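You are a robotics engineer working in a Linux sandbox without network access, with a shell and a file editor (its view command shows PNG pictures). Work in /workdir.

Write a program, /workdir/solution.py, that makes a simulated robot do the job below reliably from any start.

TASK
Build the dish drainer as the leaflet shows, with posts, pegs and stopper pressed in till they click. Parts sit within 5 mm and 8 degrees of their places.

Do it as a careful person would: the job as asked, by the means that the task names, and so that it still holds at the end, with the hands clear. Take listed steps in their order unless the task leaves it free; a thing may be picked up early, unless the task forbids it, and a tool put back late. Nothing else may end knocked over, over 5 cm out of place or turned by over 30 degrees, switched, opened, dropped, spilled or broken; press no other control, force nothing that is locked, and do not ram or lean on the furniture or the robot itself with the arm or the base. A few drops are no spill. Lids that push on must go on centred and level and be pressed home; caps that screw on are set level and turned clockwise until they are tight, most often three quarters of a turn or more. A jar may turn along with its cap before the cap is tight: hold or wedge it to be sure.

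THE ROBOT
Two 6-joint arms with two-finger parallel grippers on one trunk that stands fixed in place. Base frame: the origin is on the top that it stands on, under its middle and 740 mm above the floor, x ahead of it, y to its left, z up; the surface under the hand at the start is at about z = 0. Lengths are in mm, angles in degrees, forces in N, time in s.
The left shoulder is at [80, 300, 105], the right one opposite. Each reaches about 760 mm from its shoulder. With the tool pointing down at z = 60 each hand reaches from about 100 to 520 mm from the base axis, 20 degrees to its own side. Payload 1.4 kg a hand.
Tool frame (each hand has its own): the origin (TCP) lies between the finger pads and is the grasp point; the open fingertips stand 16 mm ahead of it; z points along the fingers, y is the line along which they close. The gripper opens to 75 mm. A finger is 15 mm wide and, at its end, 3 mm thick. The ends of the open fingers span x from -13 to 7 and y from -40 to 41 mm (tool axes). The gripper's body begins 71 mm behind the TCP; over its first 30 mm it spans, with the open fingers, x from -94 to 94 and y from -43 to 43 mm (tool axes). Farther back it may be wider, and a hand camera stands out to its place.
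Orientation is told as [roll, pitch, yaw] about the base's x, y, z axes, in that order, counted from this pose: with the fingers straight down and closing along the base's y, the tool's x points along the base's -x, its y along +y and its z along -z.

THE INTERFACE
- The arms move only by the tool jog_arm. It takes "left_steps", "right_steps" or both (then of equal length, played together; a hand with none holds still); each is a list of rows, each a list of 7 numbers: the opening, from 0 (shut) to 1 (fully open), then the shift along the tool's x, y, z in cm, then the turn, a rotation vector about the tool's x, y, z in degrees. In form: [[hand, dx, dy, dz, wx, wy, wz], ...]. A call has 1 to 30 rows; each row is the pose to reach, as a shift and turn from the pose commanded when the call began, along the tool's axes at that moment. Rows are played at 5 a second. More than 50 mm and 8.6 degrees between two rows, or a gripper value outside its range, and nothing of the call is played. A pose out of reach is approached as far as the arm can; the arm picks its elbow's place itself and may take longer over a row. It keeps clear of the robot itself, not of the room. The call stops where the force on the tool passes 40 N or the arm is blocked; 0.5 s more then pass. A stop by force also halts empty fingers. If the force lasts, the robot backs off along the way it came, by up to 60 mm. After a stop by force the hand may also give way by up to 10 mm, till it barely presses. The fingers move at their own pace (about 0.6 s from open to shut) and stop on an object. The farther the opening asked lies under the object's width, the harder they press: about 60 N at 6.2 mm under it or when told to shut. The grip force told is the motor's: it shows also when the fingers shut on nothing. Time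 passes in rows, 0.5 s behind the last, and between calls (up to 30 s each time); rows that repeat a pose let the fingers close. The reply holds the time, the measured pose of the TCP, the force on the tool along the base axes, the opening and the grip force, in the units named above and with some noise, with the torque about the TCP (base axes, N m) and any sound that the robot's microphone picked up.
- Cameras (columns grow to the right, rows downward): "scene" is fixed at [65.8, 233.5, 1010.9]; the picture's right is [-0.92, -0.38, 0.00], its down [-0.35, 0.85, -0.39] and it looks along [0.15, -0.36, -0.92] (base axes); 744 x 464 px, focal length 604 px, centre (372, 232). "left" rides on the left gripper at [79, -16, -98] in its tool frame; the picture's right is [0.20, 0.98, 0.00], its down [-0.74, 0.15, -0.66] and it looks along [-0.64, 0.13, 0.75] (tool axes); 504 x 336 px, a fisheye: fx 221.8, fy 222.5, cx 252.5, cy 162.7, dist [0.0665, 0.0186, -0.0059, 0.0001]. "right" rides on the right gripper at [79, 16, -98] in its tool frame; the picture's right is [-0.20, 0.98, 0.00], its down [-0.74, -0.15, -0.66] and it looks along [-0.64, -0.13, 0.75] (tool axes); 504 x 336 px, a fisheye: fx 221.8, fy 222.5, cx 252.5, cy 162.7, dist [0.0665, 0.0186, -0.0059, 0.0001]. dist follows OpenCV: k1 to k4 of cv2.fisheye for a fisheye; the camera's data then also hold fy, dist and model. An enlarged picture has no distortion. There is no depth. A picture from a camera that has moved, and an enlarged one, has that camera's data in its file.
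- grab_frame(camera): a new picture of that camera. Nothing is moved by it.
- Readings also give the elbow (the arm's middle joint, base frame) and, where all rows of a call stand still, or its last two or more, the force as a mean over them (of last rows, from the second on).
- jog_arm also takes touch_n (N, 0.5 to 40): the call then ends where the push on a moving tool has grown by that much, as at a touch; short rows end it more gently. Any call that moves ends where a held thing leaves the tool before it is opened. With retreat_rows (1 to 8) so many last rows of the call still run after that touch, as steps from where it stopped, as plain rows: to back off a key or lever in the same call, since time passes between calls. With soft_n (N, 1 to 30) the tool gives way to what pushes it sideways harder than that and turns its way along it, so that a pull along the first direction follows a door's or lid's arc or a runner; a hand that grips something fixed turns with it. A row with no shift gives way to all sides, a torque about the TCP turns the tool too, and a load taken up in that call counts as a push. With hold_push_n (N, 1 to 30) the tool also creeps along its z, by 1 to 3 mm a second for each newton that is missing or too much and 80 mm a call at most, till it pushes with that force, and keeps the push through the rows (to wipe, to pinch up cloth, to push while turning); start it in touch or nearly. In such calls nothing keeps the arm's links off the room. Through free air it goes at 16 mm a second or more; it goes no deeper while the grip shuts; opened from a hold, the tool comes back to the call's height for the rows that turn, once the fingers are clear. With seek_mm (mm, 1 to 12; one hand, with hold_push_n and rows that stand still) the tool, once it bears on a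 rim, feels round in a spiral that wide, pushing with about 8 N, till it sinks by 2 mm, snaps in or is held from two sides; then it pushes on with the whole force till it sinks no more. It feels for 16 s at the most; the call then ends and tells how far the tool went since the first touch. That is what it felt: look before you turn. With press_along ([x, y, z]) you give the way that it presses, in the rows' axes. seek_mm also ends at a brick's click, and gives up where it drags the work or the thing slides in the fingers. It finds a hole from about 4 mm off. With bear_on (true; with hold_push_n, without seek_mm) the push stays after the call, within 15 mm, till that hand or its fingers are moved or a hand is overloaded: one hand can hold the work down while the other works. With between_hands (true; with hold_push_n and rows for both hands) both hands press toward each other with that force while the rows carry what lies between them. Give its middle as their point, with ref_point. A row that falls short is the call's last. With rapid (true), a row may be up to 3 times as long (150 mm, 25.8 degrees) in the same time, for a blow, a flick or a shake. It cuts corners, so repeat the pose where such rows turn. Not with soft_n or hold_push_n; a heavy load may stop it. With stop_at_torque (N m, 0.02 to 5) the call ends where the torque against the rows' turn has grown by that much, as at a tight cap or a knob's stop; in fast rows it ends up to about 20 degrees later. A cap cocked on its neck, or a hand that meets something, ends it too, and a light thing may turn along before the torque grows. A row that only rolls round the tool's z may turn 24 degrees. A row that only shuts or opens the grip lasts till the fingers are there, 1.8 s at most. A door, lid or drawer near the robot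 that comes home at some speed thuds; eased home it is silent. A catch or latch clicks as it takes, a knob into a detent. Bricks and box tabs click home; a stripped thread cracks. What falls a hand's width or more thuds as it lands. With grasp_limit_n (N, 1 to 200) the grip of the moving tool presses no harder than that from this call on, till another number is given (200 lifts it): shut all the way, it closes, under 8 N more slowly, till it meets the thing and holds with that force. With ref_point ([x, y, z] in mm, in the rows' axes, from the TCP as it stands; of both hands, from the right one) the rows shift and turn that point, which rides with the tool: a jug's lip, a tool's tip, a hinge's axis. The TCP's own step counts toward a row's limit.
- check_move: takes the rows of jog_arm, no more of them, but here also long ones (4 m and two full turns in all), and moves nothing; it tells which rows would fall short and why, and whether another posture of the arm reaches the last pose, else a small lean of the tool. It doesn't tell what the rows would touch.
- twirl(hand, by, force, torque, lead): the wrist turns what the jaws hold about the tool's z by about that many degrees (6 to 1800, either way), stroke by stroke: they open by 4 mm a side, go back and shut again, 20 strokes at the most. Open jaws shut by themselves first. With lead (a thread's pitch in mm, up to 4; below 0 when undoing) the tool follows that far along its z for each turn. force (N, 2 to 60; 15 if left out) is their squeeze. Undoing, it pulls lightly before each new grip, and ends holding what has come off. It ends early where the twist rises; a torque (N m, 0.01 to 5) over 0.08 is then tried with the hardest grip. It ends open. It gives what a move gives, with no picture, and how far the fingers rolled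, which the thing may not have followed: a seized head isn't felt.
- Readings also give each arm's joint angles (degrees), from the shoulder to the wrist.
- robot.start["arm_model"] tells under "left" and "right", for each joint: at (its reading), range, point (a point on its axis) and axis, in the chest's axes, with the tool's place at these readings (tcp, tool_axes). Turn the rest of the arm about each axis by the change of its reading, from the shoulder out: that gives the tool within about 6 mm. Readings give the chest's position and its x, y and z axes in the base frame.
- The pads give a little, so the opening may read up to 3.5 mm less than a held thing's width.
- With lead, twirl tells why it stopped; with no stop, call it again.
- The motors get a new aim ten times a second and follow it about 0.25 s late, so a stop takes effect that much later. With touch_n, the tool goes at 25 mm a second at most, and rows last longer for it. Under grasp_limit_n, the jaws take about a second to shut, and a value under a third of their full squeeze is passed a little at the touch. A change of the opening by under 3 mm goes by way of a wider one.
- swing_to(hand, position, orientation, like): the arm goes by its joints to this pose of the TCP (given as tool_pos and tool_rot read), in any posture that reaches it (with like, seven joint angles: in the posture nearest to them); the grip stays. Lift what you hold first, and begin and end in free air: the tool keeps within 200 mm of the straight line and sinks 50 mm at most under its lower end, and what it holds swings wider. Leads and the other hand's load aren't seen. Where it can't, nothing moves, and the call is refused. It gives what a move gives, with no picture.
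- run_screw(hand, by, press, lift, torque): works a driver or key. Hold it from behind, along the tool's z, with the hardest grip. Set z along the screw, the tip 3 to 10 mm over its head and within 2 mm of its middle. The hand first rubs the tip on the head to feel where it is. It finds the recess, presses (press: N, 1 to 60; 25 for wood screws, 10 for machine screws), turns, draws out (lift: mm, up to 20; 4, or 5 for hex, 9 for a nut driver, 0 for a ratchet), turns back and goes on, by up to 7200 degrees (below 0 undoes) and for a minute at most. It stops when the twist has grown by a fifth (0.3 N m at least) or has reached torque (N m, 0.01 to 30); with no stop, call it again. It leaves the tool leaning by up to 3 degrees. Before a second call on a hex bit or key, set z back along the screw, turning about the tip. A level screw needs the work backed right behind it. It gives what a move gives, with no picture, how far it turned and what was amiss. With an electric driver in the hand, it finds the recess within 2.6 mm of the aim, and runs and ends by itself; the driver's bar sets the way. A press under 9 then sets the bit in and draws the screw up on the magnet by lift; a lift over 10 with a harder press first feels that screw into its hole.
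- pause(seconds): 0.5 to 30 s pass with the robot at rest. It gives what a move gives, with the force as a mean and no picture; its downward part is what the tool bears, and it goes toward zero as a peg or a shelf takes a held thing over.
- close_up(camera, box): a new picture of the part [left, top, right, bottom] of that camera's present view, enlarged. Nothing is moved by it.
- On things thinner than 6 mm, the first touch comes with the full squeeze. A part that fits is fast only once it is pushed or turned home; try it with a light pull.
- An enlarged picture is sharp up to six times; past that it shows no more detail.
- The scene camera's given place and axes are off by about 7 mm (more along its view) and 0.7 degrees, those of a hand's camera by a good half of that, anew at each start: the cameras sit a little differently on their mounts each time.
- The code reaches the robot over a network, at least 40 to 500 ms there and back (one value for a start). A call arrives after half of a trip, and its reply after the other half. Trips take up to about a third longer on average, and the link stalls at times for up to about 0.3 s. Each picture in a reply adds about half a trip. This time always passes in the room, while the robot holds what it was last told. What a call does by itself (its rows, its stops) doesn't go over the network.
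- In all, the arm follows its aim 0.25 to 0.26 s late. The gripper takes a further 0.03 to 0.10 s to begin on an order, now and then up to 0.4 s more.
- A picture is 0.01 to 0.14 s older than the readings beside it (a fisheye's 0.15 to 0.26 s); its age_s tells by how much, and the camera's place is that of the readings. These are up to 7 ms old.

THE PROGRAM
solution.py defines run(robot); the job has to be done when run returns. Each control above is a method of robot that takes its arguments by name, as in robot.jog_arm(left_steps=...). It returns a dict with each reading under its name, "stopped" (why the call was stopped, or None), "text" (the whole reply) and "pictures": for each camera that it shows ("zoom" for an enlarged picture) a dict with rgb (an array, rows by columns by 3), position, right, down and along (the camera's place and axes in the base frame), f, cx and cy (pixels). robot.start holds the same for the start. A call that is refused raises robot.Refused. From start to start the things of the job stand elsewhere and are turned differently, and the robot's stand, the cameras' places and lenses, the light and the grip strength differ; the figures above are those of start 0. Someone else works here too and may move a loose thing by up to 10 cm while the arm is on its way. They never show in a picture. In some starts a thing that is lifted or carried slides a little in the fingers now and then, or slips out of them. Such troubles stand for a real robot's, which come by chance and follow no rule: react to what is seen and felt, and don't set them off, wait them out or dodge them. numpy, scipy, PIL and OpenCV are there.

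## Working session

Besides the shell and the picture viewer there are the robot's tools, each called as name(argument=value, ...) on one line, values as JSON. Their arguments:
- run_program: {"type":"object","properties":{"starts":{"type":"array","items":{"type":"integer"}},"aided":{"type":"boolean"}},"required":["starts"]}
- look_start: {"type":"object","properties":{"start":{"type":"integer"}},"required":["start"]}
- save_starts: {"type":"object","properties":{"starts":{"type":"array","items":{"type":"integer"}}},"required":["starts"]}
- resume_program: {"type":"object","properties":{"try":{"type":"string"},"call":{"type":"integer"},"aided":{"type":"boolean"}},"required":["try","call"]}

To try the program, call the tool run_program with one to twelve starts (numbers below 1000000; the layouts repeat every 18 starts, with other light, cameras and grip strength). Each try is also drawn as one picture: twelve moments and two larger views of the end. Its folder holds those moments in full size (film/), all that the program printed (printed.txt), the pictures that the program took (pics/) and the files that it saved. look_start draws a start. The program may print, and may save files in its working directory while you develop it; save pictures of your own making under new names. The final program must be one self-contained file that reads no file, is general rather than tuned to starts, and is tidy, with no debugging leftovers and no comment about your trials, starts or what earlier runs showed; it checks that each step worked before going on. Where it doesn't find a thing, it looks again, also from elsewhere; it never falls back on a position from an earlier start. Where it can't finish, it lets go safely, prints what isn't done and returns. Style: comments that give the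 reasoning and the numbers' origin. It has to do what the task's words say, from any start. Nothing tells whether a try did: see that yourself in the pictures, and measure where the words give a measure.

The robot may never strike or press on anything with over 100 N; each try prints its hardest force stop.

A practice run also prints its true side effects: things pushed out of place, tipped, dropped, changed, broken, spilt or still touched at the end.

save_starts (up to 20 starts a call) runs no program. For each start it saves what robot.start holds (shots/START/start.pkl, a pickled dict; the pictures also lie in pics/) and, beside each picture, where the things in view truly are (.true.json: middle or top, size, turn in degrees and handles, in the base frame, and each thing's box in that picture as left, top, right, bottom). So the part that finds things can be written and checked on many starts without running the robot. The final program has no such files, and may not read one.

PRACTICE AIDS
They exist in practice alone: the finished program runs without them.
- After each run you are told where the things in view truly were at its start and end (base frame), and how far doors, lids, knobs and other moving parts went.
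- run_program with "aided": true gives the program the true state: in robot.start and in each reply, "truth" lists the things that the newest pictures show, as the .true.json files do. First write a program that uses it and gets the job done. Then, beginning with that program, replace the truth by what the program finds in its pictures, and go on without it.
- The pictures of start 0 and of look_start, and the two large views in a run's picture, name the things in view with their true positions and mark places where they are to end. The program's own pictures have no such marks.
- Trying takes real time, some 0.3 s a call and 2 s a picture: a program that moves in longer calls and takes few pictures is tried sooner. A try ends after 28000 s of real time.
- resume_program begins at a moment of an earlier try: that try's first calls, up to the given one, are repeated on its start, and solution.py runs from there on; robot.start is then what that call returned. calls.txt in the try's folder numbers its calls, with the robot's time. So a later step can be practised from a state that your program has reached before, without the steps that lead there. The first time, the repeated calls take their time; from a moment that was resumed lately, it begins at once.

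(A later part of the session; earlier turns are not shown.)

run_program(starts=[148,149,150,151,152,153,154,155,156,157,158,166])

```text
start 148: the program ran to its end; ended at 991 s after 378 calls; force stops 0; side effects: none; picture: runs/041_start148/film.png
truly, at the start (base frame, mm): drip tray middle [363.0, -371.0, 11.0], turned -92.0 degrees; plate hoop middle [258.0, -665.0, 47.0], turned 19.0 degrees; plate hoop middle [292.0, -654.0, 47.0], turned 19.0 degrees; plate hoop middle [326.0, -642.0, 47.0], turned 19.0 degrees; plate hoop middle [361.0, -631.0, 47.0], turned 19.0 degrees; plate hoop middle [395.0, -619.0, 47.0], turned 19.0 degrees; plate hoop middle [429.0, -608.0, 47.0], turned 19.0 degrees; cutlery cup middle [30.0, -464.0, 40.0], turned 57.0 degrees; cutlery cup middle [88.0, -595.0, 40.0], turned 120.0 degrees; long rail middle [153.0, -241.0, 7.0], turned 97.0 degrees; short rail middle [350.0, -175.0, 7.0], turned -2.0 degrees; long rail middle [213.0, -341.0, 7.0], turned -93.0 degrees; short rail middle [427.0, -119.0, 7.0], turned 1.0 degrees; corner post middle [284.0, -28.0, 50.0], turned 90.0 degrees; corner post middle [328.0, -27.0, 50.0], turned 90.0 degrees; corner post middle [372.0, -27.0, 50.0], turned 90.0 degrees
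truly, at the end (base frame, mm): drip tray middle [365.0, -371.0, 11.0], turned -93.0 degrees; plate hoop middle [365.0, -388.0, 47.0], turned 87.0 degrees; plate hoop middle [366.0, -361.0, 47.0], turned 88.0 degrees; plate hoop middle [367.0, -334.0, 47.0], turned 88.0 degrees; plate hoop middle [368.0, -307.0, 47.0], turned 87.0 degrees; plate hoop middle [370.0, -280.0, 47.0], turned 87.0 degrees; plate hoop middle [371.0, -254.0, 47.0], turned 87.0 degrees; cutlery cup middle [394.0, -476.0, 45.0], turned 88.0 degrees; cutlery cup middle [326.0, -473.0, 45.0], turned 87.0 degrees; long rail middle [282.0, -368.0, 68.0], turned 87.0 degrees; short rail middle [371.0, -228.0, 82.0], turned -3.0 degrees; long rail middle [448.0, -374.0, 68.0], turned 87.0 degrees; short rail middle [359.0, -514.0, 82.0], turned -3.0 degrees; corner post middle [441.0, -518.0, 50.0], turned -18.0 degrees; corner post middle [275.0, -510.0, 50.0], turned 20.0 degrees; corner post middle [454.0, -232.0, 50.0], turned 13.0 degrees
The dish drainer is built.

start 149: the program ran to its end; ended at 859 s after 409 calls; force stops 0; side effects: none; picture: runs/041_start149/film.png
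truly, at the start (base frame, mm): drip tray middle [363.0, -258.0, 11.0], turned -87.0 degrees; plate hoop middle [223.0, -551.0, 47.0], turned 4.0 degrees; plate hoop middle [259.0, -548.0, 47.0], turned 4.0 degrees; plate hoop middle [295.0, -545.0, 47.0], turned 4.0 degrees; plate hoop middle [331.0, -542.0, 47.0], turned 4.0 degrees; plate hoop middle [367.0, -540.0, 47.0], turned 4.0 degrees; plate hoop middle [403.0, -537.0, 47.0], turned 4.0 degrees; cutlery cup middle [109.0, -419.0, 40.0], turned 40.0 degrees; cutlery cup middle [109.0, -523.0, 40.0], turned -21.0 degrees; long rail middle [151.0, -157.0, 7.0], turned 85.0 degrees; short rail middle [336.0, -54.0, 7.0], turned 2.0 degrees; long rail middle [210.0, -245.0, 7.0], turned -86.0 degrees; short rail middle [346.0, -16.0, 7.0], turned 0.0 degrees; corner post middle [298.0, 33.0, 50.0], turned 89.0 degrees; corner post middle [342.0, 33.0, 50.0], turned 89.0 degrees; corner post middle [386.0, 32.0, 50.0], turned 89.0 degrees
truly, at the end (base frame, mm): drip tray middle [362.0, -258.0, 11.0], turned -87.0 degrees; plate hoop middle [364.0, -275.0, 47.0], turned 93.0 degrees; plate hoop middle [362.0, -248.0, 47.0], turned 93.0 degrees; plate hoop middle [361.0, -221.0, 47.0], turned 93.0 degrees; plate hoop middle [359.0, -194.0, 47.0], turned 93.0 degrees; plate hoop middle [358.0, -168.0, 47.0], turned 93.0 degrees; plate hoop middle [356.0, -140.0, 47.0], turned 93.0 degrees; cutlery cup middle [334.0, -364.0, 45.0], turned -87.0 degrees; cutlery cup middle [401.0, -360.0, 45.0], turned -87.0 degrees; long rail middle [279.0, -262.0, 68.0], turned 93.0 degrees; short rail middle [370.0, -400.0, 82.0], turned 3.0 degrees; long rail middle [446.0, -254.0, 68.0], turned 93.0 degrees; short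 rail middle [354.0, -115.0, 82.0], turned 3.0 degrees; corner post middle [453.0, -396.0, 50.0], turned 64.0 degrees; corner post middle [287.0, -405.0, 50.0], turned 49.0 degrees; corner post middle [438.0, -111.0, 50.0], turned 95.0 degrees
stopper: out of reach
The dish drainer is built.

start 150: the program ran to its end; ended at 1016 s after 432 calls; force stops 0; side effects: none; picture: runs/041_start150/film.png
truly, at the start (base frame, mm): drip tray middle [401.0, -317.0, 11.0], turned -88.0 degrees; plate hoop middle [313.0, -579.0, 47.0], turned -14.0 degrees; plate hoop middle [348.0, -587.0, 47.0], turned -14.0 degrees; plate hoop middle [383.0, -596.0, 47.0], turned -14.0 degrees; plate hoop middle [418.0, -604.0, 47.0], turned -14.0 degrees; plate hoop middle [453.0, -613.0, 47.0], turned -14.0 degrees; plate hoop middle [488.0, -621.0, 47.0], turned -14.0 degrees; cutlery cup middle [161.0, -370.0, 40.0], turned -81.0 degrees; cutlery cup middle [196.0, -590.0, 40.0], turned 85.0 degrees; long rail middle [219.0, -327.0, 7.0], turned -90.0 degrees; short rail middle [384.0, -119.0, 7.0], turned 5.0 degrees; long rail middle [257.0, -328.0, 7.0], turned -92.0 degrees; short rail middle [325.0, -64.0, 7.0], turned -1.0 degrees; corner post middle [210.0, -4.0, 50.0], turned 98.0 degrees; corner post middle [253.0, 3.0, 50.0], turned 98.0 degrees; corner post middle [297.0, 9.0, 50.0], turned 98.0 degrees
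truly, at the end (base frame, mm): drip tray middle [401.0, -317.0, 11.0], turned -88.0 degrees; plate hoop middle [398.0, -199.0, 47.0], turned 92.0 degrees; plate hoop middle [399.0, -226.0, 47.0], turned 92.0 degrees; plate hoop middle [400.0, -253.0, 47.0], turned 92.0 degrees; plate hoop middle [401.0, -280.0, 47.0], turned 91.0 degrees; plate hoop middle [401.0, -307.0, 47.0], turned 91.0 degrees; plate hoop middle [402.0, -334.0, 47.0], turned 91.0 degrees; cutlery cup middle [370.0, -421.0, 45.0], turned -88.0 degrees; cutlery cup middle [439.0, -420.0, 45.0], turned 93.0 degrees; long rail middle [484.0, -314.0, 68.0], turned -88.0 degrees; short rail middle [396.0, -174.0, 82.0], turned 2.0 degrees; long rail middle [319.0, -319.0, 68.0], turned 92.0 degrees; short rail middle [406.0, -460.0, 82.0], turned 2.0 degrees; corner post middle [489.0, -457.0, 50.0], turned 54.0 degrees; corner post middle [323.0, -462.0, 50.0], turned 47.0 degrees; corner post middle [480.0, -171.0, 50.0], turned 93.0 degrees
stopper: not where it was: stopper
The dish drainer is built.

start 151: the program ran to its end; ended at 977 s after 452 calls; force stops 0; side effects: none; picture: runs/041_start151/film.png
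truly, at the start (base frame, mm): drip tray middle [389.0, -220.0, 11.0], turned -86.0 degrees; plate hoop middle [316.0, -458.0, 47.0], turned 0.0 degrees; plate hoop middle [352.0, -458.0, 47.0], turned 0.0 degrees; plate hoop middle [388.0, -458.0, 47.0], turned 0.0 degrees; plate hoop middle [424.0, -458.0, 47.0], turned 0.0 degrees; plate hoop middle [460.0, -458.0, 47.0], turned 0.0 degrees; plate hoop middle [496.0, -458.0, 47.0], turned 0.0 degrees; cutlery cup middle [415.0, -565.0, 40.0], turned 111.0 degrees; cutlery cup middle [191.0, -487.0, 40.0], turned 15.0 degrees; long rail middle [240.0, -158.0, 7.0], turned 88.0 degrees; short rail middle [410.0, -19.0, 7.0], turned -2.0 degrees; long rail middle [171.0, -214.0, 7.0], turned 95.0 degrees; short rail middle [386.0, 31.0, 7.0], turned -1.0 degrees; corner post middle [206.0, 80.0, 50.0], turned 91.0 degrees; corner post middle [250.0, 80.0, 50.0], turned 91.0 degrees; corner post middle [294.0, 81.0, 50.0], turned 91.0 degrees
truly, at the end (base frame, mm): drip tray middle [389.0, -220.0, 11.0], turned -86.0 degrees; plate hoop middle [390.0, -237.0, 47.0], turned 94.0 degrees; plate hoop middle [388.0, -211.0, 47.0], turned 94.0 degrees; plate hoop middle [387.0, -184.0, 47.0], turned 94.0 degrees; plate hoop middle [384.0, -157.0, 47.0], turned 94.0 degrees; plate hoop middle [383.0, -130.0, 47.0], turned 94.0 degrees; plate hoop middle [380.0, -103.0, 47.0], turned 94.0 degrees; cutlery cup middle [363.0, -325.0, 45.0], turned -86.0 degrees; cutlery cup middle [430.0, -321.0, 45.0], turned 94.0 degrees; long rail middle [472.0, -215.0, 68.0], turned -86.0 degrees; short rail middle [400.0, -363.0, 82.0], turned 4.0 degrees; long rail middle [305.0, -225.0, 68.0], turned 94.0 degrees; short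 rail middle [378.0, -77.0, 82.0], turned 4.0 degrees; corner post middle [482.0, -357.0, 50.0], turned 65.0 degrees; corner post middle [316.0, -369.0, 50.0], turned 58.0 degrees; corner post middle [461.0, -72.0, 50.0], turned 96.0 degrees
The dish drainer is built.

start 152: the program ran to its end; ended at 957 s after 443 calls; force stops 0; side effects: none; picture: runs/041_start152/film.png
truly, at the start (base frame, mm): drip tray middle [412.0, -67.0, 11.0], turned -92.0 degrees; plate hoop middle [248.0, -361.0, 47.0], turned 17.0 degrees; plate hoop middle [282.0, -351.0, 47.0], turned 17.0 degrees; plate hoop middle [317.0, -341.0, 47.0], turned 17.0 degrees; plate hoop middle [351.0, -330.0, 47.0], turned 17.0 degrees; plate hoop middle [386.0, -320.0, 47.0], turned 17.0 degrees; plate hoop middle [420.0, -310.0, 47.0], turned 17.0 degrees; cutlery cup middle [156.0, -355.0, 40.0], turned 15.0 degrees; cutlery cup middle [79.0, -136.0, 40.0], turned -133.0 degrees; long rail middle [188.0, -18.0, 7.0], turned -96.0 degrees; short rail middle [422.0, 131.0, 7.0], turned -5.0 degrees; long rail middle [271.0, -37.0, 7.0], turned -91.0 degrees; short rail middle [323.0, 198.0, 7.0], turned -4.0 degrees; corner post middle [374.0, 278.0, 50.0], turned 84.0 degrees; corner post middle [418.0, 273.0, 50.0], turned 84.0 degrees; corner post middle [461.0, 269.0, 50.0], turned 84.0 degrees
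truly, at the end (base frame, mm): drip tray middle [414.0, -67.0, 11.0], turned -92.0 degrees; plate hoop middle [414.0, -84.0, 47.0], turned 88.0 degrees; plate hoop middle [414.0, -57.0, 47.0], turned 88.0 degrees; plate hoop middle [414.0, -30.0, 47.0], turned 88.0 degrees; plate hoop middle [415.0, -3.0, 47.0], turned 88.0 degrees; plate hoop middle [416.0, 24.0, 47.0], turned 88.0 degrees; plate hoop middle [416.0, 51.0, 47.0], turned 88.0 degrees; cutlery cup middle [376.0, -169.0, 45.0], turned 88.0 degrees; cutlery cup middle [444.0, -172.0, 45.0], turned 88.0 degrees; long rail middle [496.0, -69.0, 68.0], turned -92.0 degrees; short rail middle [409.0, -209.0, 82.0], turned -1.0 degrees; long rail middle [330.0, -64.0, 68.0], turned -92.0 degrees; short rail middle [417.0, 76.0, 82.0], turned -1.0 degrees; corner post middle [492.0, -212.0, 50.0], turned 27.0 degrees; corner post middle [327.0, -207.0, 50.0], turned -31.0 degrees; corner post middle [501.0, 74.0, 50.0], turned 66.0 degrees
stopper: out of reach
The dish drainer is built.

start 153: the program ran to its end; ended at 1034 s after 458 calls; force stops 0; side effects: none; picture: runs/041_start153/film.png
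truly, at the start (base frame, mm): drip tray middle [410.0, -209.0, 11.0], turned -87.0 degrees; plate hoop middle [276.0, -496.0, 47.0], turned 11.0 degrees; plate hoop middle [311.0, -490.0, 47.0], turned 11.0 degrees; plate hoop middle [347.0, -483.0, 47.0], turned 11.0 degrees; plate hoop middle [382.0, -476.0, 47.0], turned 11.0 degrees; plate hoop middle [418.0, -470.0, 47.0], turned 11.0 degrees; plate hoop middle [453.0, -463.0, 47.0], turned 11.0 degrees; cutlery cup middle [169.0, -406.0, 40.0], turned 24.0 degrees; cutlery cup middle [169.0, -512.0, 40.0], turned -59.0 degrees; long rail middle [206.0, -155.0, 7.0], turned -95.0 degrees; short rail middle [396.0, -13.0, 7.0], turned 0.0 degrees; long rail middle [256.0, -101.0, 7.0], turned 91.0 degrees; short rail middle [396.0, 34.0, 7.0], turned 0.0 degrees; corner post middle [262.0, 88.0, 50.0], turned 90.0 degrees; corner post middle [306.0, 88.0, 50.0], turned 90.0 degrees; corner post middle [350.0, 87.0, 50.0], turned 90.0 degrees
truly, at the end (base frame, mm): drip tray middle [410.0, -209.0, 11.0], turned -87.0 degrees; plate hoop middle [412.0, -225.0, 47.0], turned 94.0 degrees; plate hoop middle [410.0, -199.0, 47.0], turned 93.0 degrees; plate hoop middle [408.0, -172.0, 47.0], turned 93.0 degrees; plate hoop middle [407.0, -145.0, 47.0], turned 93.0 degrees; plate hoop middle [405.0, -118.0, 47.0], turned 93.0 degrees; plate hoop middle [404.0, -91.0, 47.0], turned 94.0 degrees; cutlery cup middle [449.0, -310.0, 45.0], turned -87.0 degrees; cutlery cup middle [381.0, -314.0, 45.0], turned -86.0 degrees; long rail middle [493.0, -204.0, 68.0], turned 93.0 degrees; short rail middle [403.0, -66.0, 82.0], turned 3.0 degrees; long rail middle [327.0, -213.0, 68.0], turned 93.0 degrees; short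 rail middle [418.0, -351.0, 82.0], turned 3.0 degrees; corner post middle [501.0, -347.0, 50.0], turned 71.0 degrees; corner post middle [335.0, -356.0, 50.0], turned 63.0 degrees; corner post middle [485.0, -61.0, 50.0], turned 94.0 degrees
short rail: the short rail slipped out of the fingers
short rail: the short rail slipped out of the fingers
The dish drainer is built.

start 154: the program ran to its end; ended at 989 s after 454 calls; force stops 0; side effects: none; picture: runs/041_start154/film.png
truly, at the start (base frame, mm): drip tray middle [399.0, -71.0, 11.0], turned -89.0 degrees; plate hoop middle [380.0, -347.0, 47.0], turned 0.0 degrees; plate hoop middle [416.0, -347.0, 47.0], turned 0.0 degrees; plate hoop middle [452.0, -347.0, 47.0], turned 0.0 degrees; plate hoop middle [488.0, -347.0, 47.0], turned 0.0 degrees; plate hoop middle [524.0, -346.0, 47.0], turned 0.0 degrees; plate hoop middle [560.0, -346.0, 47.0], turned 0.0 degrees; cutlery cup middle [152.0, -77.0, 40.0], turned 1.0 degrees; cutlery cup middle [291.0, -383.0, 40.0], turned 25.0 degrees; long rail middle [223.0, -55.0, 7.0], turned -90.0 degrees; short rail middle [354.0, 285.0, 7.0], turned 3.0 degrees; long rail middle [267.0, -60.0, 7.0], turned -90.0 degrees; short rail middle [406.0, 141.0, 7.0], turned -174.0 degrees; corner post middle [363.0, 202.0, 50.0], turned 92.0 degrees; corner post middle [407.0, 203.0, 50.0], turned 92.0 degrees; corner post middle [451.0, 204.0, 50.0], turned 92.0 degrees
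truly, at the end (base frame, mm): drip tray middle [401.0, -72.0, 11.0], turned -89.0 degrees; plate hoop middle [402.0, -89.0, 47.0], turned 92.0 degrees; plate hoop middle [400.0, -63.0, 47.0], turned 91.0 degrees; plate hoop middle [400.0, -36.0, 47.0], turned 91.0 degrees; plate hoop middle [399.0, -9.0, 47.0], turned 91.0 degrees; plate hoop middle [398.0, 18.0, 47.0], turned 92.0 degrees; plate hoop middle [398.0, 45.0, 47.0], turned 91.0 degrees; cutlery cup middle [437.0, -175.0, 45.0], turned -89.0 degrees; cutlery cup middle [368.0, -177.0, 45.0], turned 91.0 degrees; long rail middle [484.0, -71.0, 68.0], turned -89.0 degrees; short rail middle [398.0, 70.0, 82.0], turned 1.0 degrees; long rail middle [317.0, -74.0, 68.0], turned -89.0 degrees; short rail middle [404.0, -215.0, 82.0], turned -179.0 degrees; corner post middle [487.0, -213.0, 50.0], turned 40.0 degrees; corner post middle [321.0, -217.0, 50.0], turned 46.0 degrees; corner post middle [480.0, 73.0, 50.0], turned 75.0 degrees
stopper: not where it was: stopper
The dish drainer is built.

start 155: the program ran to its end; ended at 956 s after 463 calls; force stops 0; side effects: none; picture: runs/041_start155/film.png
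truly, at the start (base frame, mm): drip tray middle [423.0, -304.0, 11.0], turned -91.0 degrees; plate hoop middle [314.0, -546.0, 47.0], turned -1.0 degrees; plate hoop middle [350.0, -546.0, 47.0], turned -1.0 degrees; plate hoop middle [386.0, -547.0, 47.0], turned -1.0 degrees; plate hoop middle [422.0, -547.0, 47.0], turned -1.0 degrees; plate hoop middle [458.0, -548.0, 47.0], turned -1.0 degrees; plate hoop middle [494.0, -548.0, 47.0], turned -1.0 degrees; cutlery cup middle [219.0, -621.0, 40.0], turned 11.0 degrees; cutlery cup middle [101.0, -459.0, 40.0], turned 169.0 degrees; long rail middle [212.0, -336.0, 7.0], turned -94.0 degrees; short rail middle [406.0, -105.0, 7.0], turned -3.0 degrees; long rail middle [264.0, -291.0, 7.0], turned -91.0 degrees; short rail middle [461.0, -57.0, 7.0], turned 0.0 degrees; corner post middle [197.0, 21.0, 50.0], turned 88.0 degrees; corner post middle [241.0, 20.0, 50.0], turned 88.0 degrees; corner post middle [285.0, 18.0, 50.0], turned 88.0 degrees
truly, at the end (base frame, mm): drip tray middle [424.0, -302.0, 11.0], turned -91.0 degrees; plate hoop middle [424.0, -319.0, 47.0], turned 89.0 degrees; plate hoop middle [424.0, -292.0, 47.0], turned 89.0 degrees; plate hoop middle [425.0, -265.0, 47.0], turned 89.0 degrees; plate hoop middle [425.0, -239.0, 47.0], turned 88.0 degrees; plate hoop middle [427.0, -211.0, 47.0], turned 89.0 degrees; plate hoop middle [427.0, -185.0, 47.0], turned 89.0 degrees; cutlery cup middle [388.0, -405.0, 45.0], turned 89.0 degrees; cutlery cup middle [455.0, -407.0, 45.0], turned 89.0 degrees; long rail middle [508.0, -304.0, 68.0], turned -91.0 degrees; short rail middle [428.0, -159.0, 82.0], turned -2.0 degrees; long rail middle [341.0, -300.0, 68.0], turned -91.0 degrees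; short rail middle [421.0, -445.0, 82.0], turned -1.0 degrees; corner post middle [503.0, -448.0, 50.0], turned 59.0 degrees; corner post middle [337.0, -443.0, 50.0], turned 44.0 degrees; corner post middle [511.0, -162.0, 50.0], turned 14.0 degrees
The dish drainer is built.

start 156: the program ran to its end; ended at 971 s after 396 calls; force stops 0; side effects: none; picture: runs/041_start156/film.png
truly, at the start (base frame, mm): drip tray middle [375.0, -110.0, 11.0], turned -97.0 degrees; plate hoop middle [277.0, -381.0, 47.0], turned 5.0 degrees; plate hoop middle [313.0, -378.0, 47.0], turned 5.0 degrees; plate hoop middle [349.0, -375.0, 47.0], turned 5.0 degrees; plate hoop middle [385.0, -372.0, 47.0], turned 5.0 degrees; plate hoop middle [421.0, -369.0, 47.0], turned 5.0 degrees; plate hoop middle [457.0, -366.0, 47.0], turned 5.0 degrees; cutlery cup middle [112.0, -179.0, 40.0], turned 26.0 degrees; cutlery cup middle [190.0, -394.0, 40.0], turned -99.0 degrees; long rail middle [105.0, 22.0, 7.0], turned -89.0 degrees; short rail middle [405.0, 94.0, 7.0], turned -4.0 degrees; long rail middle [185.0, -38.0, 7.0], turned 88.0 degrees; short rail middle [396.0, 134.0, 7.0], turned 0.0 degrees; corner post middle [292.0, 179.0, 50.0], turned 90.0 degrees; corner post middle [336.0, 179.0, 50.0], turned 90.0 degrees; corner post middle [380.0, 179.0, 50.0], turned 90.0 degrees
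truly, at the end (base frame, mm): drip tray middle [376.0, -110.0, 11.0], turned -97.0 degrees; plate hoop middle [374.0, -127.0, 47.0], turned 83.0 degrees; plate hoop middle [377.0, -100.0, 47.0], turned 83.0 degrees; plate hoop middle [381.0, -73.0, 47.0], turned 83.0 degrees; plate hoop middle [384.0, -46.0, 47.0], turned 83.0 degrees; plate hoop middle [387.0, -20.0, 47.0], turned 83.0 degrees; plate hoop middle [390.0, 7.0, 47.0], turned 83.0 degrees; cutlery cup middle [397.0, -218.0, 45.0], turned 83.0 degrees; cutlery cup middle [329.0, -209.0, 45.0], turned -97.0 degrees; long rail middle [293.0, -99.0, 68.0], turned -97.0 degrees; short rail middle [393.0, 32.0, 82.0], turned -7.0 degrees; long rail middle [458.0, -120.0, 68.0], turned 83.0 degrees; short rail middle [359.0, -251.0, 82.0], turned -7.0 degrees; corner post middle [441.0, -262.0, 50.0], turned 23.0 degrees; corner post middle [276.0, -242.0, 50.0], turned 14.0 degrees; corner post middle [476.0, 22.0, 50.0], turned 75.0 degrees
The dish drainer is built.

start 157: the program ran to its end; ended at 897 s after 403 calls; force stops 0; side effects: none; picture: runs/041_start157/film.png
truly, at the start (base frame, mm): drip tray middle [385.0, -305.0, 11.0], turned -84.0 degrees; plate hoop middle [316.0, -556.0, 47.0], turned 3.0 degrees; plate hoop middle [351.0, -554.0, 47.0], turned 3.0 degrees; plate hoop middle [387.0, -553.0, 47.0], turned 3.0 degrees; plate hoop middle [423.0, -551.0, 47.0], turned 3.0 degrees; plate hoop middle [459.0, -549.0, 47.0], turned 3.0 degrees; plate hoop middle [495.0, -548.0, 47.0], turned 3.0 degrees; cutlery cup middle [229.0, -651.0, 40.0], turned -49.0 degrees; cutlery cup middle [374.0, -653.0, 40.0], turned 92.0 degrees; long rail middle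 [215.0, -447.0, 7.0], turned -92.0 degrees; short rail middle [425.0, -104.0, 7.0], turned -4.0 degrees; long rail middle [104.0, -517.0, 7.0], turned 70.0 degrees; short rail middle [350.0, -51.0, 7.0], turned -2.0 degrees; corner post middle [219.0, 15.0, 50.0], turned 86.0 degrees; corner post middle [263.0, 12.0, 50.0], turned 86.0 degrees; corner post middle [306.0, 9.0, 50.0], turned 86.0 degrees
truly, at the end (base frame, mm): drip tray middle [386.0, -304.0, 11.0], turned -84.0 degrees; plate hoop middle [388.0, -322.0, 47.0], turned 96.0 degrees; plate hoop middle [385.0, -294.0, 47.0], turned 97.0 degrees; plate hoop middle [382.0, -268.0, 47.0], turned 96.0 degrees; plate hoop middle [378.0, -241.0, 47.0], turned 97.0 degrees; plate hoop middle [376.0, -214.0, 47.0], turned 96.0 degrees; plate hoop middle [373.0, -187.0, 47.0], turned 96.0 degrees; cutlery cup middle [363.0, -411.0, 45.0], turned 97.0 degrees; cutlery cup middle [432.0, -404.0, 45.0], turned 97.0 degrees; long rail middle [469.0, -294.0, 68.0], turned 97.0 degrees; short rail middle [402.0, -446.0, 82.0], turned 6.0 degrees; long rail middle [304.0, -313.0, 68.0], turned 96.0 degrees; short rail middle [369.0, -162.0, 82.0], turned 6.0 degrees; corner post middle [484.0, -437.0, 50.0], turned 59.0 degrees; corner post middle [319.0, -456.0, 50.0], turned 44.0 degrees; corner post middle [452.0, -153.0, 50.0], turned 90.0 degrees
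The dish drainer is built.

start 158: the program ran to its end; ended at 973 s after 438 calls; force stops 0; side effects: none; picture: runs/041_start158/film.png
truly, at the start (base frame, mm): drip tray middle [410.0, -50.0, 11.0], turned -91.0 degrees; plate hoop middle [332.0, -341.0, 47.0], turned -2.0 degrees; plate hoop middle [368.0, -342.0, 47.0], turned -2.0 degrees; plate hoop middle [404.0, -344.0, 47.0], turned -2.0 degrees; plate hoop middle [440.0, -345.0, 47.0], turned -2.0 degrees; plate hoop middle [476.0, -347.0, 47.0], turned -2.0 degrees; plate hoop middle [512.0, -348.0, 47.0], turned -2.0 degrees; cutlery cup middle [240.0, -395.0, 40.0], turned -68.0 degrees; cutlery cup middle [44.0, -156.0, 40.0], turned -39.0 degrees; long rail middle [215.0, -47.0, 7.0], turned 92.0 degrees; short rail middle [403.0, 144.0, 7.0], turned 3.0 degrees; long rail middle [276.0, -21.0, 7.0], turned -90.0 degrees; short rail middle [396.0, 188.0, 7.0], turned -3.0 degrees; corner post middle [209.0, 239.0, 50.0], turned 91.0 degrees; corner post middle [253.0, 240.0, 50.0], turned 91.0 degrees; corner post middle [297.0, 240.0, 50.0], turned 91.0 degrees
truly, at the end (base frame, mm): drip tray middle [412.0, -50.0, 11.0], turned -91.0 degrees; plate hoop middle [411.0, -64.0, 47.0], turned 89.0 degrees; plate hoop middle [411.0, -40.0, 47.0], turned 89.0 degrees; plate hoop middle [412.0, -13.0, 47.0], turned 89.0 degrees; plate hoop middle [412.0, 14.0, 47.0], turned 89.0 degrees; plate hoop middle [413.0, 41.0, 47.0], turned 89.0 degrees; plate hoop middle [413.0, 68.0, 47.0], turned 90.0 degrees; cutlery cup middle [376.0, -153.0, 45.0], turned -90.0 degrees; cutlery cup middle [445.0, -155.0, 45.0], turned -91.0 degrees; long rail middle [494.0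, -51.0, 68.0], turned 89.0 degrees; short rail middle [410.0, -192.0, 82.0], turned -1.0 degrees; long rail middle [329.0, -49.0, 68.0], turned -91.0 degrees; short rail middle [413.0, 94.0, 82.0], turned 0.0 degrees; corner post middle [327.0, -192.0, 50.0], turned 15.0 degrees; corner post middle [493.0, -193.0, 50.0], turned 14.0 degrees; corner post middle [496.0, 93.0, 50.0], turned 82.0 degrees
The dish drainer is built.

start 166: the program ran to its end; ended at 934 s after 409 calls; force stops 0; side effects: none; picture: runs/041_start166/film.png
truly, at the start (base frame, mm): drip tray middle [363.0, -371.0, 11.0], turned -92.0 degrees; plate hoop middle [258.0, -665.0, 47.0], turned 19.0 degrees; plate hoop middle [292.0, -654.0, 47.0], turned 19.0 degrees; plate hoop middle [326.0, -642.0, 47.0], turned 19.0 degrees; plate hoop middle [361.0, -631.0, 47.0], turned 19.0 degrees; plate hoop middle [395.0, -619.0, 47.0], turned 19.0 degrees; plate hoop middle [429.0, -608.0, 47.0], turned 19.0 degrees; cutlery cup middle [30.0, -464.0, 40.0], turned 57.0 degrees; cutlery cup middle [88.0, -595.0, 40.0], turned 120.0 degrees; long rail middle [153.0, -241.0, 7.0], turned 97.0 degrees; short rail middle [350.0, -175.0, 7.0], turned -2.0 degrees; long rail middle [213.0, -341.0, 7.0], turned -93.0 degrees; short rail middle [427.0, -119.0, 7.0], turned 1.0 degrees; corner post middle [284.0, -28.0, 50.0], turned 90.0 degrees; corner post middle [328.0, -27.0, 50.0], turned 90.0 degrees; corner post middle [372.0, -27.0, 50.0], turned 90.0 degrees
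truly, at the end (base frame, mm): drip tray middle [365.0, -371.0, 11.0], turned -92.0 degrees; plate hoop middle [364.0, -388.0, 47.0], turned 88.0 degrees; plate hoop middle [365.0, -361.0, 47.0], turned 88.0 degrees; plate hoop middle [367.0, -334.0, 47.0], turned 88.0 degrees; plate hoop middle [367.0, -307.0, 47.0], turned 88.0 degrees; plate hoop middle [369.0, -280.0, 47.0], turned 88.0 degrees; plate hoop middle [370.0, -253.0, 47.0], turned 88.0 degrees; cutlery cup middle [394.0, -476.0, 45.0], turned 88.0 degrees; cutlery cup middle [326.0, -473.0, 45.0], turned 87.0 degrees; long rail middle [282.0, -367.0, 68.0], turned 88.0 degrees; short rail middle [370.0, -227.0, 82.0], turned -2.0 degrees; long rail middle [448.0, -374.0, 68.0], turned 88.0 degrees; short rail middle [360.0, -513.0, 82.0], turned -2.0 degrees; corner post middle [442.0, -517.0, 50.0], turned -17.0 degrees; corner post middle [276.0, -510.0, 50.0], turned 18.0 degrees; corner post middle [453.0, -231.0, 50.0], turned 12.0 degrees
The dish drainer is built.
```

```bash
cd /workdir; grep -c OUTVOTED runs/041_*/log.txt | tr '\n' ' '; grep -h "OUTVOTED\|RELEARNT" runs/041_*/log.txt; for r in 041_start149 041_start152 040_start131 040_start116 040_start142; do echo "== $r"; grep -v " see \| try \|review" runs/$r/log.txt | grep -B12 -A3 "TROUBLE out of reach" | cut -c1-330 | grep -v " lag "; done
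```

```text
runs/041_start148/log.txt:1 runs/041_start149/log.txt:0 runs/041_start150/log.txt:0 runs/041_start151/log.txt:0 runs/041_start152/log.txt:0 runs/041_start153/log.txt:0 runs/041_start154/log.txt:0 runs/041_start155/log.txt:0 runs/041_start156/log.txt:0 runs/041_start157/log.txt:0 runs/041_start158/log.txt:0 runs/041_start166/log.txt:0 [12 72]   OUTVOTED -2 35.774794416315736 10.99077895711871
[12 72]   RELEARNT 1
== 041_start149
[10 50]   route 1 0 25.3 [25.85 28.61] [252.15 261.55] 263 False
[12 64]   route 1 0 40.0 [40. 40.] [168.66 215.18] 215 False
[15 76] PLAN stopper right 1.8 [ 0.  0. 38.] [ 0.47  0.   -0.88] [ 50.42 -64.35   0.  ] [-0. -0.  1.] 16 
[16 78]  near 5.5 12.3
[16 78]   route 2 0 27.9 [40.   27.93] [219.22 109.49] 219 False
[19 94]   route 1 0 13.5 [23.21 13.52] [108.55  64.55] 109 False
[21 99]  pre [-3.82  0.33 -0.7   0.12 -0.31  0.03]
[22 103]   STOP right hand out of reach, approached as far as the arm can: row 8 (row 8: the arm would meet the robot's body; short by 6.0 mm and 0.0 degrees)
[23 103] TROUBLE out of reach
[23 103] MARK trouble
[28 114] PLAN stopper right 2.9 [ 0.  0. 38.] [ 0.57  0.   -0.82] [ 44.63 -62.1    0.1 ] [ 0. -0.  1.] 18 
[29 117]  near 1.4 19.2
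== 041_start152
[19 89]  shut 14.4 [-0.7   0.36 -0.61 -0.16 -0.08 -0.04] [-0.4 -0.4  3.8]
[20 91]  put cost [4.59]
[20 91]  near 6.4 14.0
[20 91]   route 1 0 32.1 [40.   32.12] [215.23 264.55] 265 False
[21 98]   route 1 0 17.0 [16.97 40.  ] [ 60.12 117.04] 125 True
[23 112]   route 1 0 14.0 [40. 14.] [112.22  72.38] 112 True
[25 119]  tips [[-1.3, -1.5, 29.4]] 1.91
[25 119]   route 1 0 31.1 [31.07 40.  ] [263.88 204.95] 264 False
[28 132]  aside [[-1.7, -1.3, 27.4]] 1.01 True
[28 132] TROUBLE out of reach
[28 132] MARK trouble
[32 142]  put cost [4.5]
[32 142]  near 1.3 14.0
== 040_start131
[8 39]   route 1 0 27.2 [40.   27.23] [265.14 282.52] 284 False
[10 51]   route 1 0 40.0 [40. 40.] [169.46 185.39] 185 False
[13 60] PLAN stopper right 1.8 [ 0.  0. 38.] [ 0.47  0.   -0.88] [ 51.08 -64.64  -0.  ] [ 0. -0.  1.] 17 
[14 62]  near 6.6 12.1
[14 63]   route 1 0 27.8 [40.   27.75] [190.35 109.49] 190 False
[17 72]   route 1 0 11.2 [18.73 11.23] [103.28  64.55] 103 False
[19 77]  pre [-1.37  1.07 -0.84 -0.2  -0.25 -0.24]
[20 79]   STOP right hand out of reach, approached as far as the arm can: row 9 (row 9: the arm would meet the robot's body; short by 5.0 mm and 0.0 degrees)
[21 80] TROUBLE out of reach
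[21 80] MARK trouble
[26 89] PLAN stopper right 2.9 [ 0.  0. 38.] [ 0.57  0.   -0.82] [ 43.6  -64.76   0.12] [0. 0. 1.] 18 
[27 91]  near 1.5 19.3
== 040_start116
[19 72]  shut 14.3 [-0.9   0.2  -0.54 -0.15  0.09  0.13] [ 1.6 -1.3  2. ]
[20 73]  put cost [4.58]
[20 73]  near 6.5 14.0
[20 73]   route 1 0 32.1 [40.   32.11] [214.9  264.55] 265 False
[21 78]   route 1 0 16.9 [16.86 40.  ] [ 59.61 117.16] 124 True
[23 87]   route 1 0 14.0 [40. 14.] [105.98  72.53] 106 True
[25 94]  tips [[-0.1, -3.0, 27.6]] 1.91
[25 95]   route 1 0 32.5 [32.46 40.  ] [263.74 203.59] 264 False
[28 105]  aside [[-0.3, -2.8, 26.8]] 1.02 True
[28 105] TROUBLE out of reach
[28 105] MARK trouble
[32 112]  put cost [4.68]
[32 112]  near 1.2 14.0
== 040_start142
[8 45]   route 1 0 30.9 [40.   31.25] [264.18 242.73] 270 False
[10 63]   route 1 0 27.5 [31.34 27.53] [237.46 216.53] 237 False
[12 70]   route 1 0 40.0 [40. 40.] [167.66 206.71] 207 False
[15 78] PLAN stopper right 11.4 [ 0.  0. 38.] [ 0.  0. -1.] [ 148.3  -289.17    0.  ] [ 0. -0.  1.] 12 
[16 80]  near 2.4 2.9
[16 80]   route 1 0 33.8 [40.   33.82] [206.35 118.25] 206 False
[18 86]   route 1 0 0.1 [31.08  0.1 ] [114.67  68.01] 115 False
[19 88]   STOP right hand out of reach, approached as far as the arm can: row 7 (row 7: the arm would meet the robot's body; short by 5.0 mm and 1.0 degrees)
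[20 88] TROUBLE out of reach
[20 88] MARK trouble
[25 99] PLAN stopper right 9.1 [ 0.  0. 38.] [-0.34  0.   -0.94] [ 143.8  -289.4     0.01] [0. 0. 1.] 12 
[26 103]  near 2.3 9.1
```

```bash
cd /workdir && grep -n "MARK done [01] " runs/041_start158/log.txt; awk '/MARK done 0 /,/MARK done 1 /' runs/041_start158/log.txt | grep -v " lag \|route" | cut -c1-220 | tail -32; grep "see .* hoop" runs/041_start158/log.txt | tail -6 | cut -c1-200
```

```text
94:[33 146] MARK done 0 stopper
128:[53 230] MARK done 1 hoop
814:[433 1615] MARK done 1 hoop
[33 146] MARK done 0 stopper
[34 150] PLAN hoop right 2.1 [ 0.  0. 74.] [ 0.    0.17 -0.98] [ 321.21 -338.71    7.03] [0. 0. 1.] 18 
[35 151]  near 2.1 18.7
[37 164]   see right rack 0.71 542 [-3.25 -2.35  0.99 -0.19  0.12  0.04] [ 408.06 -344.16    0.14] True
[37 165]   see right hoop 0.9 104 [-0.02 -0.15  0.1  -0.05  0.05  0.12] [ 318.16 -340.37    7.36] True
[37 165]  pre [-2.43 -1.08 -0.29  0.04  0.06 -0.05]
[38 172]  at [ 0.95 -0.66 -1.11  0.26  0.05 -0.08] [-0.1  0.6  1.1]
[39 175]  shut 8.6 [ 0.42 -0.91 -1.1   0.2   0.12 -0.02] [-2.2  0.1  0.7]
[40 177]  put cost [0.2]
[40 177]  near 2.8 14.0
[43 197]   see right tray 0.83 691 [-0.67  3.48  0.32  0.18  0.29 -0.08] [399.55 -50.15  -0.54] True
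[43 197]   see right hoop 0.87 67 [ 1.92  0.32 -0.22  0.12 -1.54  0.16] [395.41 -69.18  32.56] True
[43 197]  tips [[2.0, -3.8, 25.9], [2.2, -3.8, 26.3]] 0.85
[44 202]  aim  [[-0.6, -0.2, 17.8], [-0.5, -0.2, 17.8]]
[45 205]   see right tray 0.82 713 [-1.52 -1.24  0.29  0.06  0.13  0.22] [398.9  -49.66  -0.55] True
[45 205]  tips [[1.0, 0.9, 17.6], [0.8, 0.9, 17.5]] 0.84
[46 210]  aim  [[0.3, -0.3, 17.2], [0.4, -0.3, 17.4]]
[47 214]   see right tray 0.82 708 [-0.05  0.02 -0.3   0.05  0.06  0.  ] [398.75 -49.75  -0.55] True
[47 214]  tips [[0.3, -0.4, 17.4], [0.5, -0.4, 17.7]] 0.84
[48 218]   text {'touch_n': 12} | 
[48 218]  sunk [[-0.0, 0.0, 11.5], [0.1, 0.0, 11.7]] [4.6 2.7 1.3]
[49 222]   text {'hold_push_n': 5, 'press_along': [0.2055139686564702, -0.07729144024331472, 0.9755972744694306]} | 
[49 222]  pushed [[0.5, -0.5, 0.5], [0.6, -0.5, 0.4]] [3.6 2.7 7. ] True
[49 222]  in [[0.5, -0.5, 0.5], [0.6, -0.5, 0.4]] [3.6 2.7 7. ] True
[53 230]   see right tray 0.81 648 [-0.49  0.12  0.37  0.05  0.08 -0.  ] [398.61 -49.54  -0.53] True
[53 230]   see right hoop 0.91 86 [ 0.38  0.18  0.18 -0.04 -0.02  0.11] [398.46 -66.88   6.56] True
[53 230] MARK done 1 hoop
[435 1622]   see right hoop 0.52 40 [ 0.01 -0.02 -0.06 -0.    0.03  0.06] [397.53 -65.36   6.01] True
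[435 1622]   see right hoop 0.48 34 [ 0.08 -0.03 -0.04  0.01  0.05  0.01] [398.07 -38.46   6.69] True
[435 1622]   see right hoop 0.51 38 [-0.01  0.    0.    0.01  0.01  0.01] [398.67 -11.39   6.78] True
[435 1622]   see right hoop 0.45 37 [-0.07 -0.01  0.05  0.01 -0.04 -0.  ] [398.83  15.52   6.83] True
[435 1622]   see right hoop 0.43 34 [ 0.03  0.18 -0.03 -0.02  0.04  0.  ] [399.53  42.63   6.64] True
[435 1622]   see right hoop 0.46 28 [-0.02 -0.04  0.07  0.01 -0.01  0.  ] [399.92  69.48   6.91] True
```

```bash
cd /workdir && sed -n '755,830p' runs/041_start158/log.txt | grep -v " lag \|route" | cut -c1-200; ls runs/041_start158/st | grep fit04[12][0-9]\\\|fit043 | tr '\n' ' '
```

```text
[405 1511]  tips [[1.0, 0.5, 30.9], [1.0, 0.5, 31.5]] 0.8
[406 1514]  above [[1.0, 0.5, 30.9], [1.0, 0.5, 31.5]] 0.8
[407 1516]  aim  [[-0.7, 0.5, 21.3], [-0.6, -0.3, 21.8]]
[408 1518]   see left tray 0.5 81 [ 0.21 -0.35 -0.17  0.    0.03 -0.06] [397.96 -48.68  -0.5 ] True
[408 1519]  tips [[-0.5, 0.8, 21.4], [-0.5, -0.1, 21.9]] 0.74
[409 1531]   text {'touch_n': 12} | 
[410 1534]   see left tray 0.57 98 [-0.16  0.2   0.07  0.17  0.17  0.1 ] [397.88 -48.72  -0.5 ] True
[410 1534]   see left short rail 0.74 102 [ 0.22 -0.02 -0.07  0.06 -0.07 -0.09] [400.85  94.54  79.05] True
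[411 1541]  above [[0.2, 0.5, 3.9], [0.2, 0.3, 4.9]] 0.68
[411 1541]  half [[0.2, 0.5, 3.9], [0.2, 0.3, 4.9]] [ 0.6 -1.3  1.2]
[411 1541]  in [[0.0, 0.6, 4.7], [0.0, 0.1, 5.2]] [ 0.6 -1.3  1.2] True
[414 1547]   see left tray 0.58 56 [ 0.94 -0.68  0.22  0.05 -0.   -0.13] [397.23 -49.41  -0.49] True
[414 1547]   see left short rail 0.7 109 [-0.07 -0.05 -0.18  0.    0.03  0.13] [400.1   93.42  74.54] True
[414 1547] MARK done 18 short rail
[417 1557]   see right tray 0.6 532 [-1.31  1.01  0.14 -0.03  0.02  0.07] [398.02 -48.58  -0.47] True
[417 1557]   see right long rail 0.92 179 [ 0.02 -0.04 -0.2  -0.78  0.02  0.04] [481.38 -49.82  59.66] True
[417 1557]   see right long rail 0.95 190 [ 0.13  0.02 -0.38  1.15 -0.06 -0.08] [315.67 -47.15  60.61] True
[417 1557]   see right short rail 0.79 38 [-0.06  0.32  0.22  0.16 -0.07  0.09] [400.62  94.4   74.58] True
[417 1558]   see right short rail 0.83 97 [-0.2  -0.18  0.12  0.09  0.06  0.04] [ 396.4  -191.48   74.16] True
[417 1558]   see right cup 0.74 37 [ 0.13 -0.68  0.04  0.01  0.08  0.02] [ 362.39 -151.92    4.68] True
[417 1558]   see right cup 0.69 49 [-0.32 -0.22  0.24  0.06 -0.06  0.02] [ 431.11 -154.46    4.19] True
[417 1558]   see right hoop 0.04 4 [-0.01 -0.01 -0.    0.    0.   -0.  ] [397.96 -66.05   6.65] False
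[417 1558]   see right hoop 0.65 53 [-0.17  0.09  0.01 -0.02 -0.02  0.12] [398.44 -38.85   6.59] True
[417 1558]   see right hoop 0.5 45 [-0.05  0.25  0.04 -0.05 -0.08  0.12] [398.99 -11.78   6.67] True
[417 1558]   see right hoop 0.46 40 [-0.14 -0.07  0.09  0.02 -0.06  0.  ] [399.12  15.13   6.71] True
[417 1558]   see right hoop 0.44 37 [ 0.    0.25  0.02 -0.03  0.03  0.01] [399.67  42.25   6.56] True
[417 1559]   see right hoop 0.57 20 [-0.02  0.13  0.06 -0.04 -0.   -0.01] [400.14  69.11   6.79] True
[420 1574]   see right tray 0.69 614 [ 1.85  1.   -0.52  0.17 -0.2  -0.22] [397.94 -49.09  -0.47] True
[420 1574]   see right hoop 0.13 11 [-0.02 -0.05  0.05  0.01 -0.    0.  ] [397.84 -66.37   6.65] False
[429 1594]   see scene tray 0.75 588 [-0.78 -0.16  0.25 -0.04  0.02  0.02] [397.83 -48.41  -0.44] True
[429 1594]   see scene holder 1.0 112 [ 0.38 -0.02 -0.01  0.03 -0.02  0.07] [289.66 243.74   0.83] True
[429 1594]   see scene rack 0.99 141 [ 0.01 -0.82  0.5  -0.03  0.01 -0.06] [ 407.74 -343.98    0.17] True
[429 1596]   lead hoop [397.49 -62.79   6.63] [0.05 0.06 1.  ] 0.85 [(0.8, 54)] False []
[429 1596]   lead hoop [447.43 -86.     5.  ] [-0.99  0.1   0.  ] 1.0 [(0.6, 45)] False []
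[429 1597]   lead hoop [441.32 -87.18  17.52] [-0.99  0.08 -0.09] 0.85 [(0.6, 42)] False []
[429 1597]  look at [398.16 -66.34   0.  ] ['hoop']
[431 1603]   see right tray 0.67 587 [ 0.27 -0.63  0.39 -0.09 -0.02  0.06] [397.81 -48.39  -0.39] True
[431 1603]   see right rack 0.96 55 [ 0.61 -0.24  0.28 -0.05 -0.04  0.07] [ 407.87 -344.08    0.21] True
[431 1603]   try hole hoop [397.52 -65.27   6.55] 0.41 41
[431 1608]   lead hoop [397.84 -66.37   6.65] [0.01 0.   1.  ] 0.85 [(0.08, 112)] False []
[431 1608]  look at [423.  12.  10.] ['hoop']
[433 1614]   see right tray 0.66 566 [ 0.15  0.19  0.06 -0.1   0.06 -0.03] [397.76 -48.24  -0.43] True
[433 1614]   see right rack 1.0 94 [ 0.35  0.24 -0.48  0.03  0.03  0.03] [ 407.9  -344.09    0.18] True
[433 1614]   try hole hoop [397.47 -65.36   6.65] 0.96 87
[433 1615] MARK done 1 hoop
[435 1621]   see right tray 0.6 511 [ 0.16  0.7  -0.4  -0.03 -0.01 -0.17] [397.69 -48.33  -0.34] True
[435 1621]   see right long rail 0.69 114 [-0.    0.03 -0.03  0.14  0.   -0.01] [481.04 -49.72  59.66] True
[435 1622]   see right long rail 0.99 110 [ 0.05 -0.08 -0.03  0.02  0.03 -0.09] [315.46 -46.74  60.8 ] True
[435 1622]   see right short rail 0.0 0 [0. 0. 0. 0. 0. 0.] [400.49  94.66  74.66] False
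[435 1622]   see right short rail 0.85 109 [-0.03  0.05 -0.07  0.07  0.03  0.03] [ 395.87 -191.07   74.27] True
[435 1622]   see right cup 0.78 63 [-0.11 -0.12 -0.03 -0.01  0.01 -0.03] [ 361.84 -151.42    4.89] True
[435 1622]   see right cup 0.62 49 [-0.07 -0.   -0.04  0.04  0.   -0.06] [ 430.59 -154.13    4.29] True
[435 1622]   see right hoop 0.52 40 [ 0.01 -0.02 -0.06 -0.    0.03  0.06] [397.53 -65.36   6.01] True
[435 1622]   see right hoop 0.48 34 [ 0.08 -0.03 -0.04  0.01  0.05  0.01] [398.07 -38.46   6.69] True
[435 1622]   see right hoop 0.51 38 [-0.01  0.    0.    0.01  0.01  0.01] [398.67 -11.39   6.78] True
[435 1622]   see right hoop 0.45 37 [-0.07 -0.01  0.05  0.01 -0.04 -0.  ] [398.83  15.52   6.83] True
[435 1622]   see right hoop 0.43 34 [ 0.03  0.18 -0.03 -0.02  0.04  0.  ] [399.53  42.63   6.64] True
[435 1622]   see right hoop 0.46 28 [-0.02 -0.04  0.07  0.01 -0.01  0.  ] [399.92  69.48   6.91] True
fit0410.jpg fit0414.jpg fit0417.jpg fit0420.jpg fit0421.jpg fit0429.jpg fit0431.jpg fit0433.jpg fit0435.jpg 
```

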